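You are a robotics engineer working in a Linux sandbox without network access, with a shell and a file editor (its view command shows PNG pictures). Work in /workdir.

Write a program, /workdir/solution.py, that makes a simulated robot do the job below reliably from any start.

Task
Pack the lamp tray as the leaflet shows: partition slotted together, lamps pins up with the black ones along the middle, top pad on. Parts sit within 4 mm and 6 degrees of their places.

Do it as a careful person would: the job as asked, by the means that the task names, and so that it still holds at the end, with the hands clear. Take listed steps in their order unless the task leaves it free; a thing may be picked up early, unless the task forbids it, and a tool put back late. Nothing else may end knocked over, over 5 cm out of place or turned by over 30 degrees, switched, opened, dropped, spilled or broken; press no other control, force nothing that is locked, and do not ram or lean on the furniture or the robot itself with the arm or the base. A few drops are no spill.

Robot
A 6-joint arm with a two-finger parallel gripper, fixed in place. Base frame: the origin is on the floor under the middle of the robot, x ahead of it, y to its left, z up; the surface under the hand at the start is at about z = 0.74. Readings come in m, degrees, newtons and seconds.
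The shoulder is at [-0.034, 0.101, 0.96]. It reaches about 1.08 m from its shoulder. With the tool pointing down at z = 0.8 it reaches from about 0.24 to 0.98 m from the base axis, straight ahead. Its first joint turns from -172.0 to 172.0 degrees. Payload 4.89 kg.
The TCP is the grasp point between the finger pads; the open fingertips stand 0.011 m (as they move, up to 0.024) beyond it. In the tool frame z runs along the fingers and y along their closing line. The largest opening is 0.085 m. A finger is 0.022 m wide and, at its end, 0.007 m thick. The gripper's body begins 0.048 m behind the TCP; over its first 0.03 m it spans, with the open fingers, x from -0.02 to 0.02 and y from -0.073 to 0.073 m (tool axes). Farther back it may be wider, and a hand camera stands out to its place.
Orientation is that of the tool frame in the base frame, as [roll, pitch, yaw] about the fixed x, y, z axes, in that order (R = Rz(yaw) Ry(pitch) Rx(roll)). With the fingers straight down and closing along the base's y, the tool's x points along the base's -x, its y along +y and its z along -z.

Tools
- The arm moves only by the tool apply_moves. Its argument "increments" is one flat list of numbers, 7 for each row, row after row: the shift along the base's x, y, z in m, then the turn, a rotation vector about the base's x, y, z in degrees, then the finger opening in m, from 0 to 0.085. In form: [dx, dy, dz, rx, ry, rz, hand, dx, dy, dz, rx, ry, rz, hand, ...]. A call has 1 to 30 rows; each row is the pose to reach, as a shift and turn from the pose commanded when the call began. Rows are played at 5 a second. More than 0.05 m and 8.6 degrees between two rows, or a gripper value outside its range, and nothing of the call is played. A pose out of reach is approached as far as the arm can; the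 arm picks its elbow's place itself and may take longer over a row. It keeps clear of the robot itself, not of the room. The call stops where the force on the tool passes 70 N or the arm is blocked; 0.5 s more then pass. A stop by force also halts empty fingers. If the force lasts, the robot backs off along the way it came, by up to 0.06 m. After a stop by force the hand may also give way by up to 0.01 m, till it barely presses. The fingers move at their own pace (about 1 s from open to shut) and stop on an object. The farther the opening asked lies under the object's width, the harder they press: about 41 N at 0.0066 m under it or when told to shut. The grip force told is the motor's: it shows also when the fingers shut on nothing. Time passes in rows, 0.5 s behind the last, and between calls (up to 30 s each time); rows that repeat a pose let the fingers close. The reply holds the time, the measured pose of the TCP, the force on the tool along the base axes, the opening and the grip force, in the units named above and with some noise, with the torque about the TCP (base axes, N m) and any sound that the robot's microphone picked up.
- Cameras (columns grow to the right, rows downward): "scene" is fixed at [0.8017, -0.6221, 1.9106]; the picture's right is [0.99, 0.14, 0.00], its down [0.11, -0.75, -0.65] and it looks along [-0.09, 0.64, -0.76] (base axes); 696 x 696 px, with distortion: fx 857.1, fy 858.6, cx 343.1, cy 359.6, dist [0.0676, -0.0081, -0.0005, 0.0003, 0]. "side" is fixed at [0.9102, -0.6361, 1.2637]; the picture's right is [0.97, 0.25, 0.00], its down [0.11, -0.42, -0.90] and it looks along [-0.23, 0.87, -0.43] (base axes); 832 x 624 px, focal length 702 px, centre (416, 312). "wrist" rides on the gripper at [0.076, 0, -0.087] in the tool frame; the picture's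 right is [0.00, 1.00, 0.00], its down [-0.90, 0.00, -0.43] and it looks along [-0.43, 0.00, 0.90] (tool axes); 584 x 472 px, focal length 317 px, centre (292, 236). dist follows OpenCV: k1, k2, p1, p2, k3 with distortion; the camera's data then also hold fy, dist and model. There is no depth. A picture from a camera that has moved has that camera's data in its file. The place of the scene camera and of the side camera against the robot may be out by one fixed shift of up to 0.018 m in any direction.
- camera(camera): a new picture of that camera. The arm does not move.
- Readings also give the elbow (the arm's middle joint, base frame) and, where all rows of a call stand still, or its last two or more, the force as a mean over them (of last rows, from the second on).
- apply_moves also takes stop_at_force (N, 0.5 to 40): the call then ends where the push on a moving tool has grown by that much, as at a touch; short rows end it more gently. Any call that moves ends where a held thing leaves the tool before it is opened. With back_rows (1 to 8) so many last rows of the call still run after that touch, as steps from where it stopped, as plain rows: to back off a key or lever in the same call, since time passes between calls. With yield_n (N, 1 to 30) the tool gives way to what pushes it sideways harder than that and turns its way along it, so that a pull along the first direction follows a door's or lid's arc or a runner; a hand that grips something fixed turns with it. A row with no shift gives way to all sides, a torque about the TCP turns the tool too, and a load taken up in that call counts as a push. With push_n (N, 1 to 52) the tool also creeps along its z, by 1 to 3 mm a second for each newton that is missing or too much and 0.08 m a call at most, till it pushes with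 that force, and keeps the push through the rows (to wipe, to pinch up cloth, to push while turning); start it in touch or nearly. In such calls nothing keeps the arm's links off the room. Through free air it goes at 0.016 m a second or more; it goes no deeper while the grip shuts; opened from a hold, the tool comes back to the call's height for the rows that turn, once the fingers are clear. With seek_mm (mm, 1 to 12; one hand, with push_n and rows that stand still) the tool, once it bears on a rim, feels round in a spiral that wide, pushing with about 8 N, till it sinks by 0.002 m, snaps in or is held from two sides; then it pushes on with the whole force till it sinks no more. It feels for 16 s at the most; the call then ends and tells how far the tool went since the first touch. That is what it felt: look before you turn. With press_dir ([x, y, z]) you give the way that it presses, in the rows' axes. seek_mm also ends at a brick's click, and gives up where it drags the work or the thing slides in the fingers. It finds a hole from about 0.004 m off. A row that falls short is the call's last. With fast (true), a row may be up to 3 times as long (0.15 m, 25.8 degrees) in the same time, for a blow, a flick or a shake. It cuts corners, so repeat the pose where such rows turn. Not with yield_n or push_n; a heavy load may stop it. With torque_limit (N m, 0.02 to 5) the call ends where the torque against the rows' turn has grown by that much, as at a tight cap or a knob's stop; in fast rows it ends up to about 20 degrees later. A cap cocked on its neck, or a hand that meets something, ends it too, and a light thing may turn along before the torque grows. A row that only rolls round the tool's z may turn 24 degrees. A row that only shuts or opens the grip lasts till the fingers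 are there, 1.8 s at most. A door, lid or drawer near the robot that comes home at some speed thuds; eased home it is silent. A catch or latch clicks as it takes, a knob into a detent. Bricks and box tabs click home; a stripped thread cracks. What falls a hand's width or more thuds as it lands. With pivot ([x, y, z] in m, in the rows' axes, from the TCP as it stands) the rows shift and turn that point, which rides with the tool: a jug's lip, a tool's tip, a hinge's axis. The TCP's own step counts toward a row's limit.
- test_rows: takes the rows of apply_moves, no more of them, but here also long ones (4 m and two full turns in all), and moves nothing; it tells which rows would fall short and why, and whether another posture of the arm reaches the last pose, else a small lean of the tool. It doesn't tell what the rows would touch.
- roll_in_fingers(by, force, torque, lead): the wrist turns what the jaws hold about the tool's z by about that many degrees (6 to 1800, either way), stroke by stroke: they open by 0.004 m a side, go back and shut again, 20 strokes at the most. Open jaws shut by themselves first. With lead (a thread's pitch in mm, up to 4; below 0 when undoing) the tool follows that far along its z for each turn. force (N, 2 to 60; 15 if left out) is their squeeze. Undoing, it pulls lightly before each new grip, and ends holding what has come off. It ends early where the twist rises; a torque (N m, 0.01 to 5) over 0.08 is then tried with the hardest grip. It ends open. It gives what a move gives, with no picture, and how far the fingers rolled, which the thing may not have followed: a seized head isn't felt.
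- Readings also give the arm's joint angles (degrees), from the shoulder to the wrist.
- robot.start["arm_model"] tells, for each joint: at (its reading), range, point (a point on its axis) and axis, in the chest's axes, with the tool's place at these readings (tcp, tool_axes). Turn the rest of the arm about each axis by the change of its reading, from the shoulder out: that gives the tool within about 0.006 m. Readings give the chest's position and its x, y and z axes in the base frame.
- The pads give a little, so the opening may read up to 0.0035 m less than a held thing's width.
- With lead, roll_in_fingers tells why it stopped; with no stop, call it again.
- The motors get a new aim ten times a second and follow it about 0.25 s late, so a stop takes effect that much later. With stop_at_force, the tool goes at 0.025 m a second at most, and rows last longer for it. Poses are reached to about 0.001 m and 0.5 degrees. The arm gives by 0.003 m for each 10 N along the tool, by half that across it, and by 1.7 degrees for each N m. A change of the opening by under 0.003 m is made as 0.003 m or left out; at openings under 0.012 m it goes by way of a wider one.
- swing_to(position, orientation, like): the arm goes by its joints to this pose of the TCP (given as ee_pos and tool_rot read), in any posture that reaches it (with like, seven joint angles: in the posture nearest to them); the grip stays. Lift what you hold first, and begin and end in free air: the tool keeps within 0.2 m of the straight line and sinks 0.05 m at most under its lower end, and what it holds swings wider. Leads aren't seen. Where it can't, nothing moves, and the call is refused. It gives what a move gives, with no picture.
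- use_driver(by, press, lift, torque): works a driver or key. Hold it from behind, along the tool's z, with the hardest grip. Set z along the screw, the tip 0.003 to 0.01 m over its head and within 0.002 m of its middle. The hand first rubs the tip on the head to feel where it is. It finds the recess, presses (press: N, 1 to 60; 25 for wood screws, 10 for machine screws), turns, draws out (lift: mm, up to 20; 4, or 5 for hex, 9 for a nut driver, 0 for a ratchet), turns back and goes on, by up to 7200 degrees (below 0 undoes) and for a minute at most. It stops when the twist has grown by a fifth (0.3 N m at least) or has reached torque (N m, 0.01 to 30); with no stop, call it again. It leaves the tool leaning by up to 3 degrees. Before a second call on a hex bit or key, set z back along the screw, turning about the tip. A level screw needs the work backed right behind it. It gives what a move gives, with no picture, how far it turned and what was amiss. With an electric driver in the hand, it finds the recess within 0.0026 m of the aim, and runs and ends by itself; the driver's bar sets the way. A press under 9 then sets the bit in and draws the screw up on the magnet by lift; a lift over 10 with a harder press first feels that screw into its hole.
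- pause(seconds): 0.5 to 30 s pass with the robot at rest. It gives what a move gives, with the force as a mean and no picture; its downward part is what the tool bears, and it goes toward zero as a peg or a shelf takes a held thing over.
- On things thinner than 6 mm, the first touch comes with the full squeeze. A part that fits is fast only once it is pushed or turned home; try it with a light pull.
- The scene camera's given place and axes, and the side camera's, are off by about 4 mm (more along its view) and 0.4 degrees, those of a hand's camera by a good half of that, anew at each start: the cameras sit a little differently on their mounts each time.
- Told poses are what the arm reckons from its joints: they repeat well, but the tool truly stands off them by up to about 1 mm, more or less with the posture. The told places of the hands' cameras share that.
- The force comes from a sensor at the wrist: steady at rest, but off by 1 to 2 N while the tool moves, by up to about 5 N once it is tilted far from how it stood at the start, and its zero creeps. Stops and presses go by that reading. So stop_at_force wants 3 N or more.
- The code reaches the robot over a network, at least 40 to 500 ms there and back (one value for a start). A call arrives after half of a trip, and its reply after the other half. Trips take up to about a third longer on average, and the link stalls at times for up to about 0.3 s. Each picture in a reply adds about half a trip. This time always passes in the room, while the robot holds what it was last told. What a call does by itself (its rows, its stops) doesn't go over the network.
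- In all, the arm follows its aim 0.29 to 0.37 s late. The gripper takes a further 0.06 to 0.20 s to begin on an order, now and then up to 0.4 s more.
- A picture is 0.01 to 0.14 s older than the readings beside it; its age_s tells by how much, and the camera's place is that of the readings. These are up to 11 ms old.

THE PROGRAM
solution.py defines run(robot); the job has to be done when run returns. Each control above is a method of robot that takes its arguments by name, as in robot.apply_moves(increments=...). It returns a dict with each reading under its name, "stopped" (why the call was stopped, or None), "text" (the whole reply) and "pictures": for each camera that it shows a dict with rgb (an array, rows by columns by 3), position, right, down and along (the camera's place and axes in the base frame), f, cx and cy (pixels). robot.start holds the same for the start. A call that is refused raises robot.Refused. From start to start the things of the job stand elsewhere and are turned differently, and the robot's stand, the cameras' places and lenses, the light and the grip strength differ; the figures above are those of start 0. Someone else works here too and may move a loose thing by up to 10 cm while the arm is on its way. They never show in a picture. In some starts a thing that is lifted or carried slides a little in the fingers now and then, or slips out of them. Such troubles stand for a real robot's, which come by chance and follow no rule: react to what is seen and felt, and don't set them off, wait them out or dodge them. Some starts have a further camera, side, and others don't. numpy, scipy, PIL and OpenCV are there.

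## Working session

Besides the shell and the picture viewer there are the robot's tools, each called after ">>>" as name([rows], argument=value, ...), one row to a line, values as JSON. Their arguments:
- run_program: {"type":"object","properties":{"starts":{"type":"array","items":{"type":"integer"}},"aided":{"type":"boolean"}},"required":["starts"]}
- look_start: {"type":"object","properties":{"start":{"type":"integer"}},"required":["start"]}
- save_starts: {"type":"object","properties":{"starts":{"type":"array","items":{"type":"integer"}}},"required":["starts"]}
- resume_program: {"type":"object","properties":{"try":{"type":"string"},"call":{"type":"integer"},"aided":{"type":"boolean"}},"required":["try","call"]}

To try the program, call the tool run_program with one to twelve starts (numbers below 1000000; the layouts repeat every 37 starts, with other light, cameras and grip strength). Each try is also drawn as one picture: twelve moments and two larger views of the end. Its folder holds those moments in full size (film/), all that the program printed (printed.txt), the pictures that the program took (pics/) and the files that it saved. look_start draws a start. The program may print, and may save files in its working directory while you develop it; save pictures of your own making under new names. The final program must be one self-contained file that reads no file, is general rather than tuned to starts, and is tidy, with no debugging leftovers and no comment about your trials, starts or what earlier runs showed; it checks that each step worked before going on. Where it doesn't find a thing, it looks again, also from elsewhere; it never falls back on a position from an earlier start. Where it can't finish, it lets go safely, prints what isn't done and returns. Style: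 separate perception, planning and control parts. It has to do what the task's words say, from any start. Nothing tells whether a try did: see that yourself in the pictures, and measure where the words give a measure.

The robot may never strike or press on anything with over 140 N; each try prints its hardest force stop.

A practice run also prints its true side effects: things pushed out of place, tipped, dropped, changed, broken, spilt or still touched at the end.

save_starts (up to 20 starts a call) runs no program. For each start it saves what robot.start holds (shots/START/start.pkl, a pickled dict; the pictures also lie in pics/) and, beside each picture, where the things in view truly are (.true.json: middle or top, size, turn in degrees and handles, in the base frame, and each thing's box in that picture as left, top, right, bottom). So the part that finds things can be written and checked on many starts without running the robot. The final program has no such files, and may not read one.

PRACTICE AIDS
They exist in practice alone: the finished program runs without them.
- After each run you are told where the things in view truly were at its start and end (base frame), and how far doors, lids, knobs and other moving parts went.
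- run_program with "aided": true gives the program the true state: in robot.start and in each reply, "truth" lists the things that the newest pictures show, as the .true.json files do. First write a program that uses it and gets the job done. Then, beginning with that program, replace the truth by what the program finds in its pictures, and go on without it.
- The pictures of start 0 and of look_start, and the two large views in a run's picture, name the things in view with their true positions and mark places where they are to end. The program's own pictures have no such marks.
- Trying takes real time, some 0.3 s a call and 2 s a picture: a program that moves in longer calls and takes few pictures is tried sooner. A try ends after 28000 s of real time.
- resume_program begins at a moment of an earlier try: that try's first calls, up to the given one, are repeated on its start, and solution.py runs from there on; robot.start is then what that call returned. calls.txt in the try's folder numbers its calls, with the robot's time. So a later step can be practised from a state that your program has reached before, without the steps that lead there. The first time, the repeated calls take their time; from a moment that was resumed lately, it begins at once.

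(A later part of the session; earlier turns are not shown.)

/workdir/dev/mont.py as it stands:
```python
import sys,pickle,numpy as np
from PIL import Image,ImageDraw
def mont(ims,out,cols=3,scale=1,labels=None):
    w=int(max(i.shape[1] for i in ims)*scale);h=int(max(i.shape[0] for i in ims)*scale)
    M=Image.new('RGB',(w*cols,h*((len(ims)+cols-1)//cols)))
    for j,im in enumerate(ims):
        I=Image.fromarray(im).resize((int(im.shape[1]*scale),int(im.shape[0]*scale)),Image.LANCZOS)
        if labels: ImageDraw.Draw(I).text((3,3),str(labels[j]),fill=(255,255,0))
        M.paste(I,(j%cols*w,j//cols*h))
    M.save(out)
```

View /workdir/v/a.png

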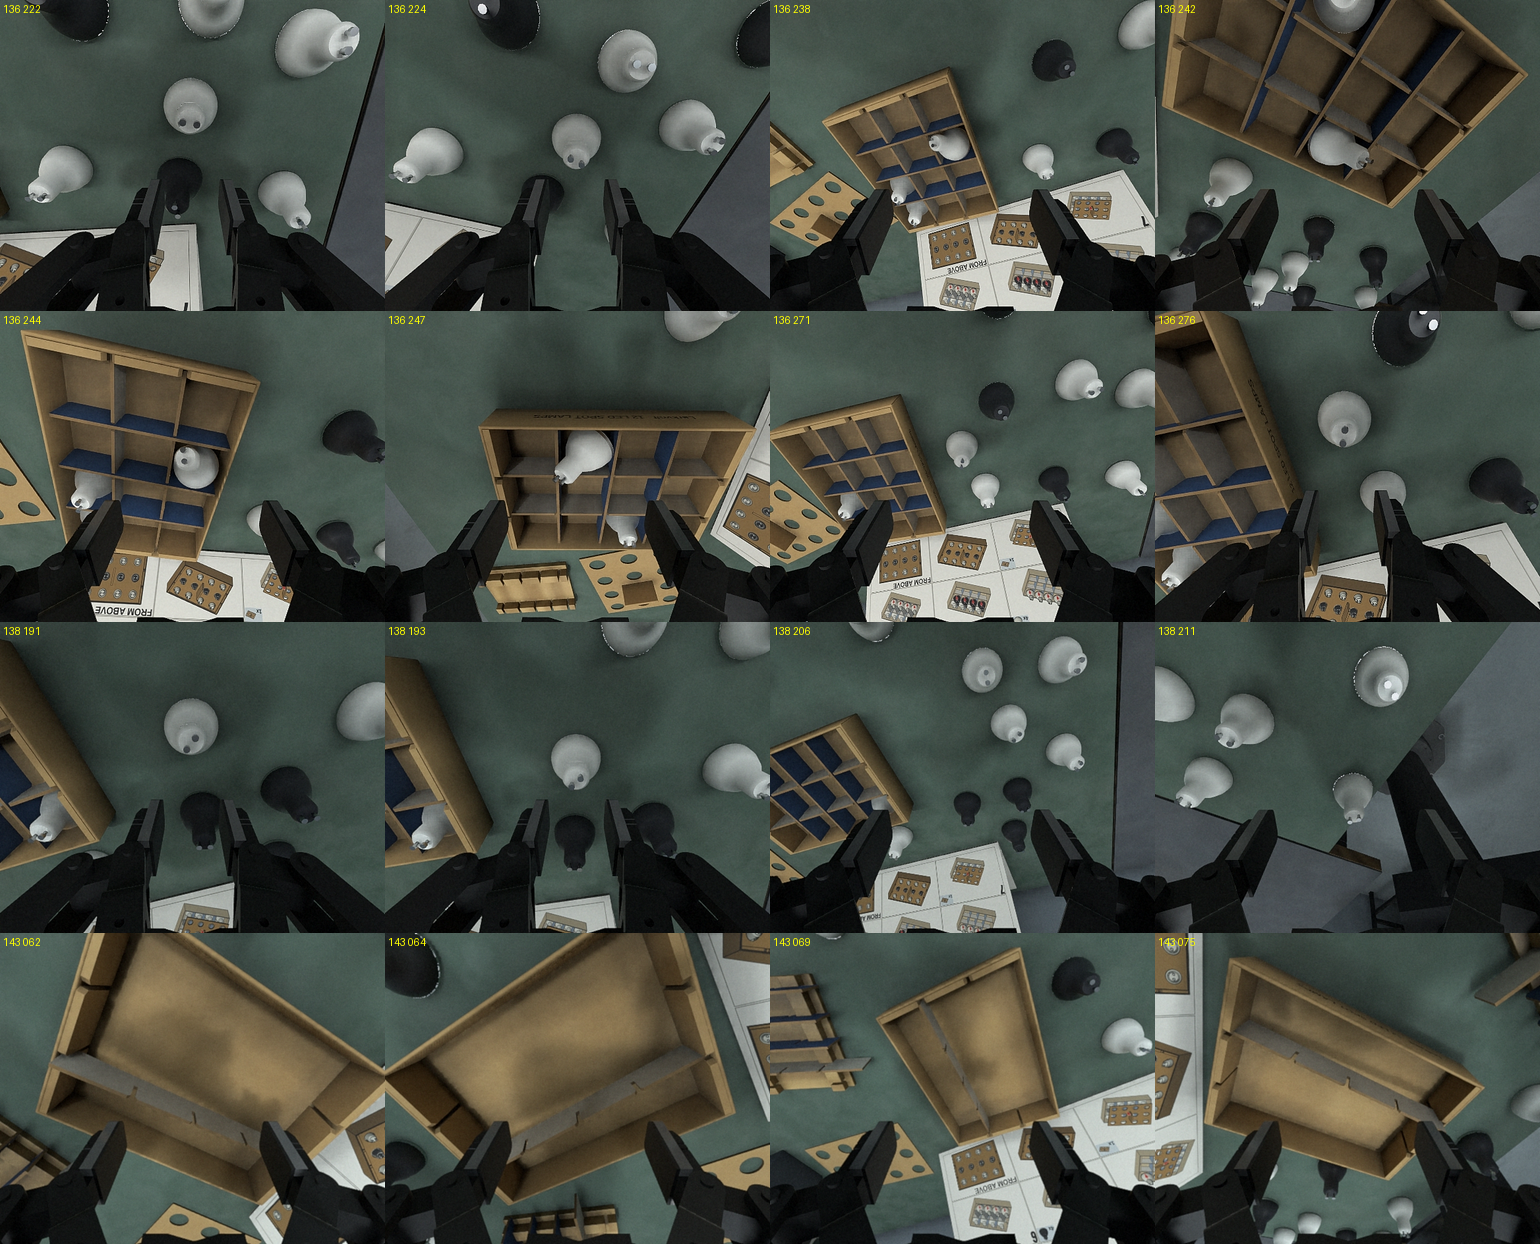

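View /workdir/v/b.png

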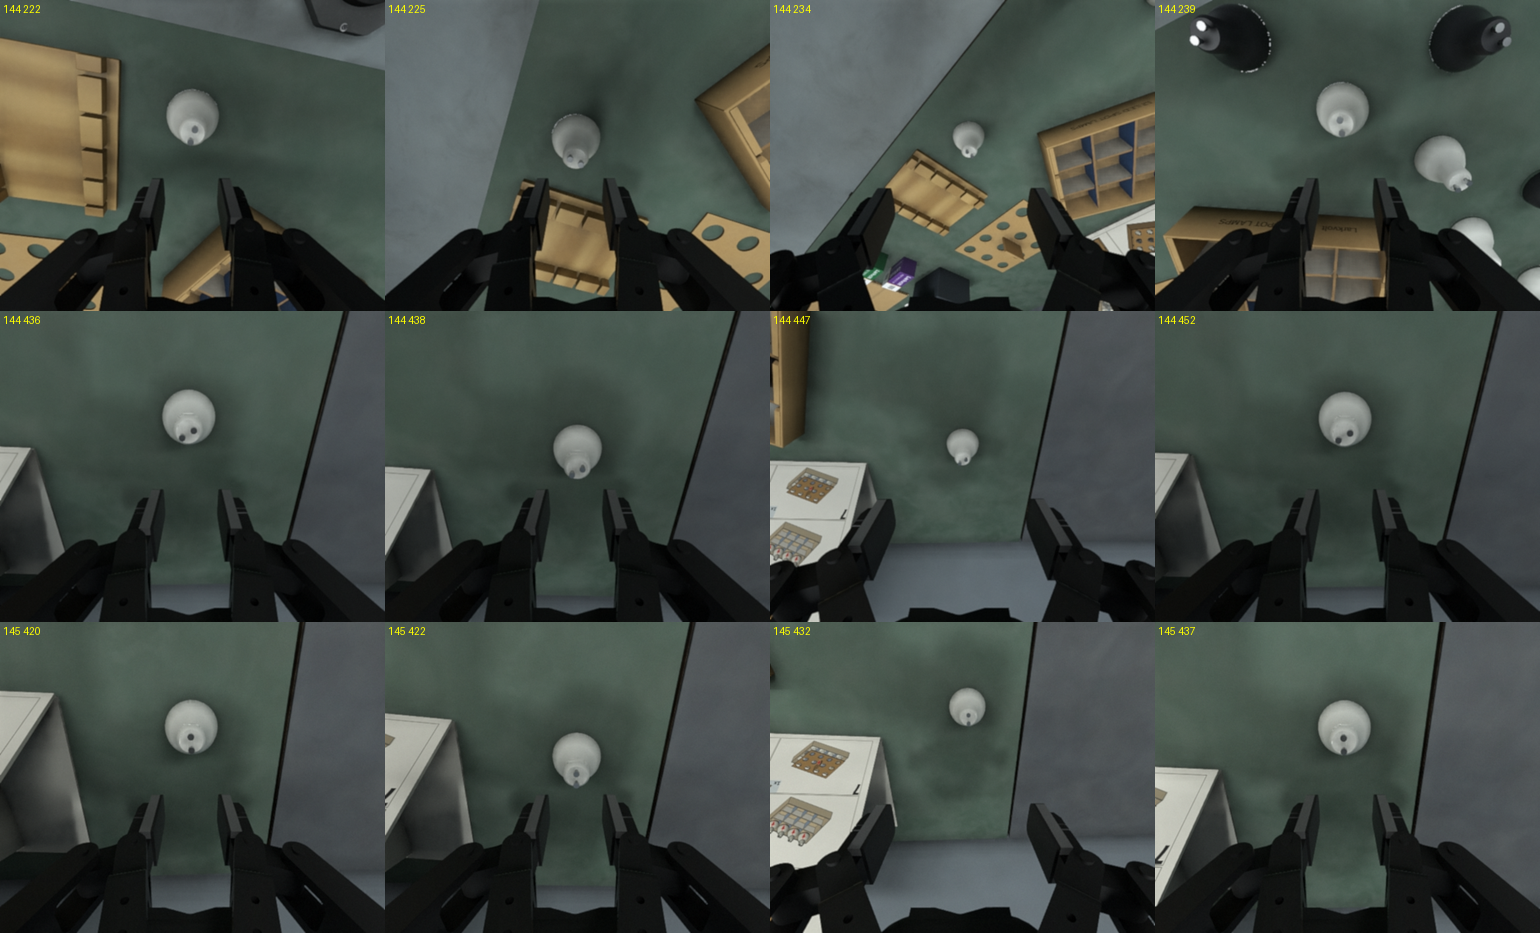

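```bash
cd /workdir/dev && python3 - <<'E'
import glob,numpy as np
from PIL import Image
from mont import mont
ps=[p for p in sorted(glob.glob('/workdir/runs/028_start144/pics/*wrist.png')) if 452<=int(p.split('/')[-1][:3])<=530]
ps=ps[::2][:12]
mont([np.array(Image.open(p).convert('RGB')) for p in ps],'/workdir/v/a.png',4,0.66,[p.split('/')[-1][:3] for p in ps])
E
cd ..; cmp solution.py runs/028_start147/solution.py && echo same; grep -n "open(\|pickle\|truth\|say(\|start [0-9]" solution.py
```

```text
same
```

View /workdir/v/a.png

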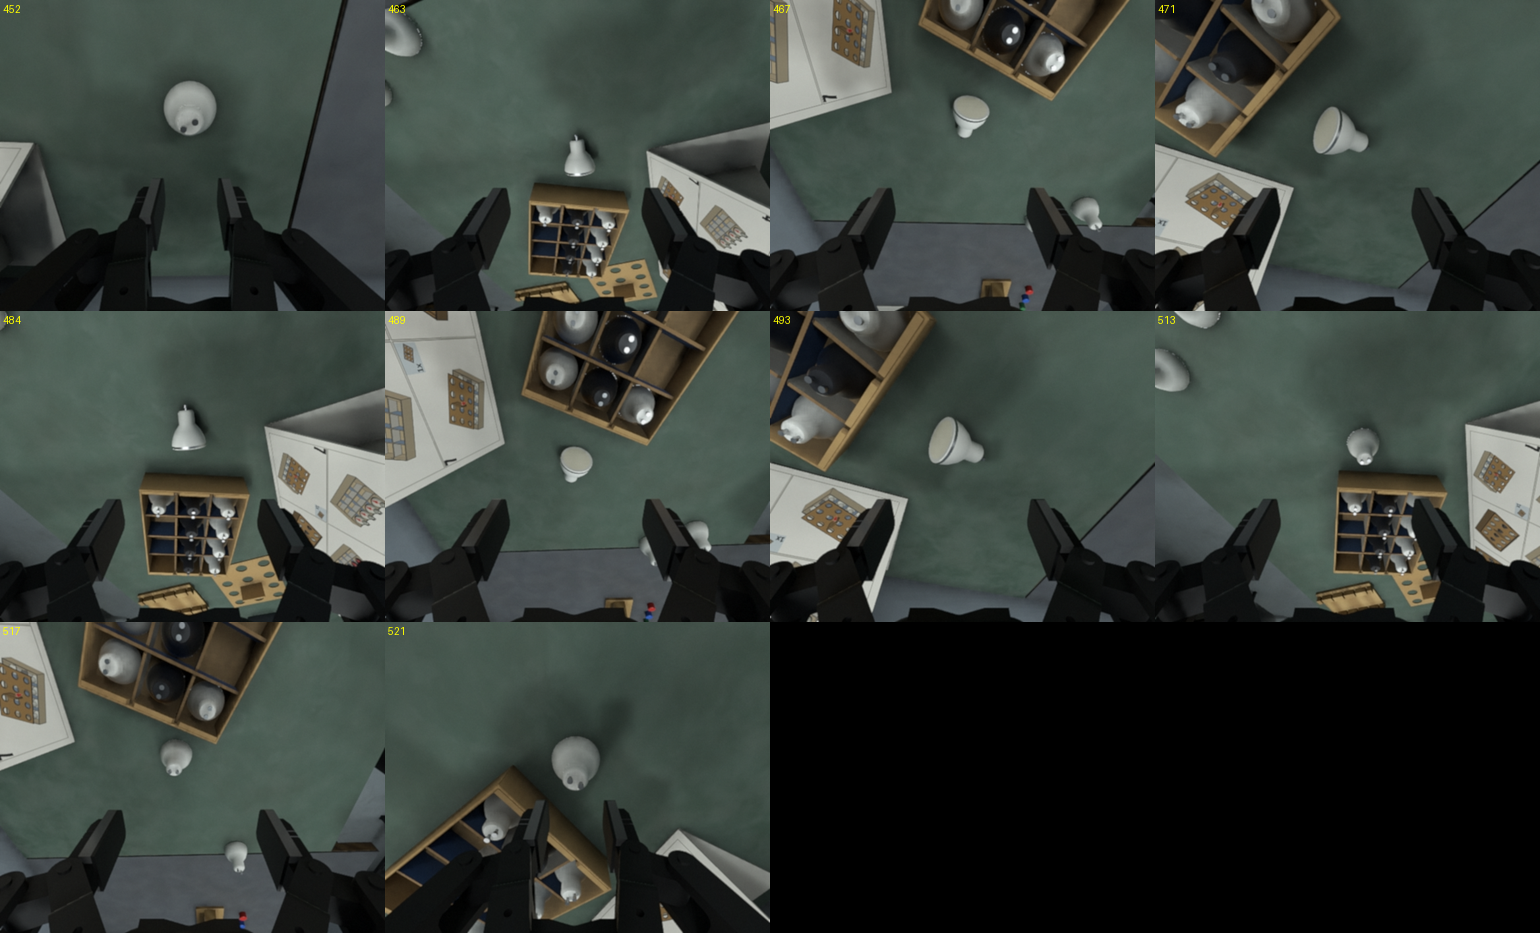

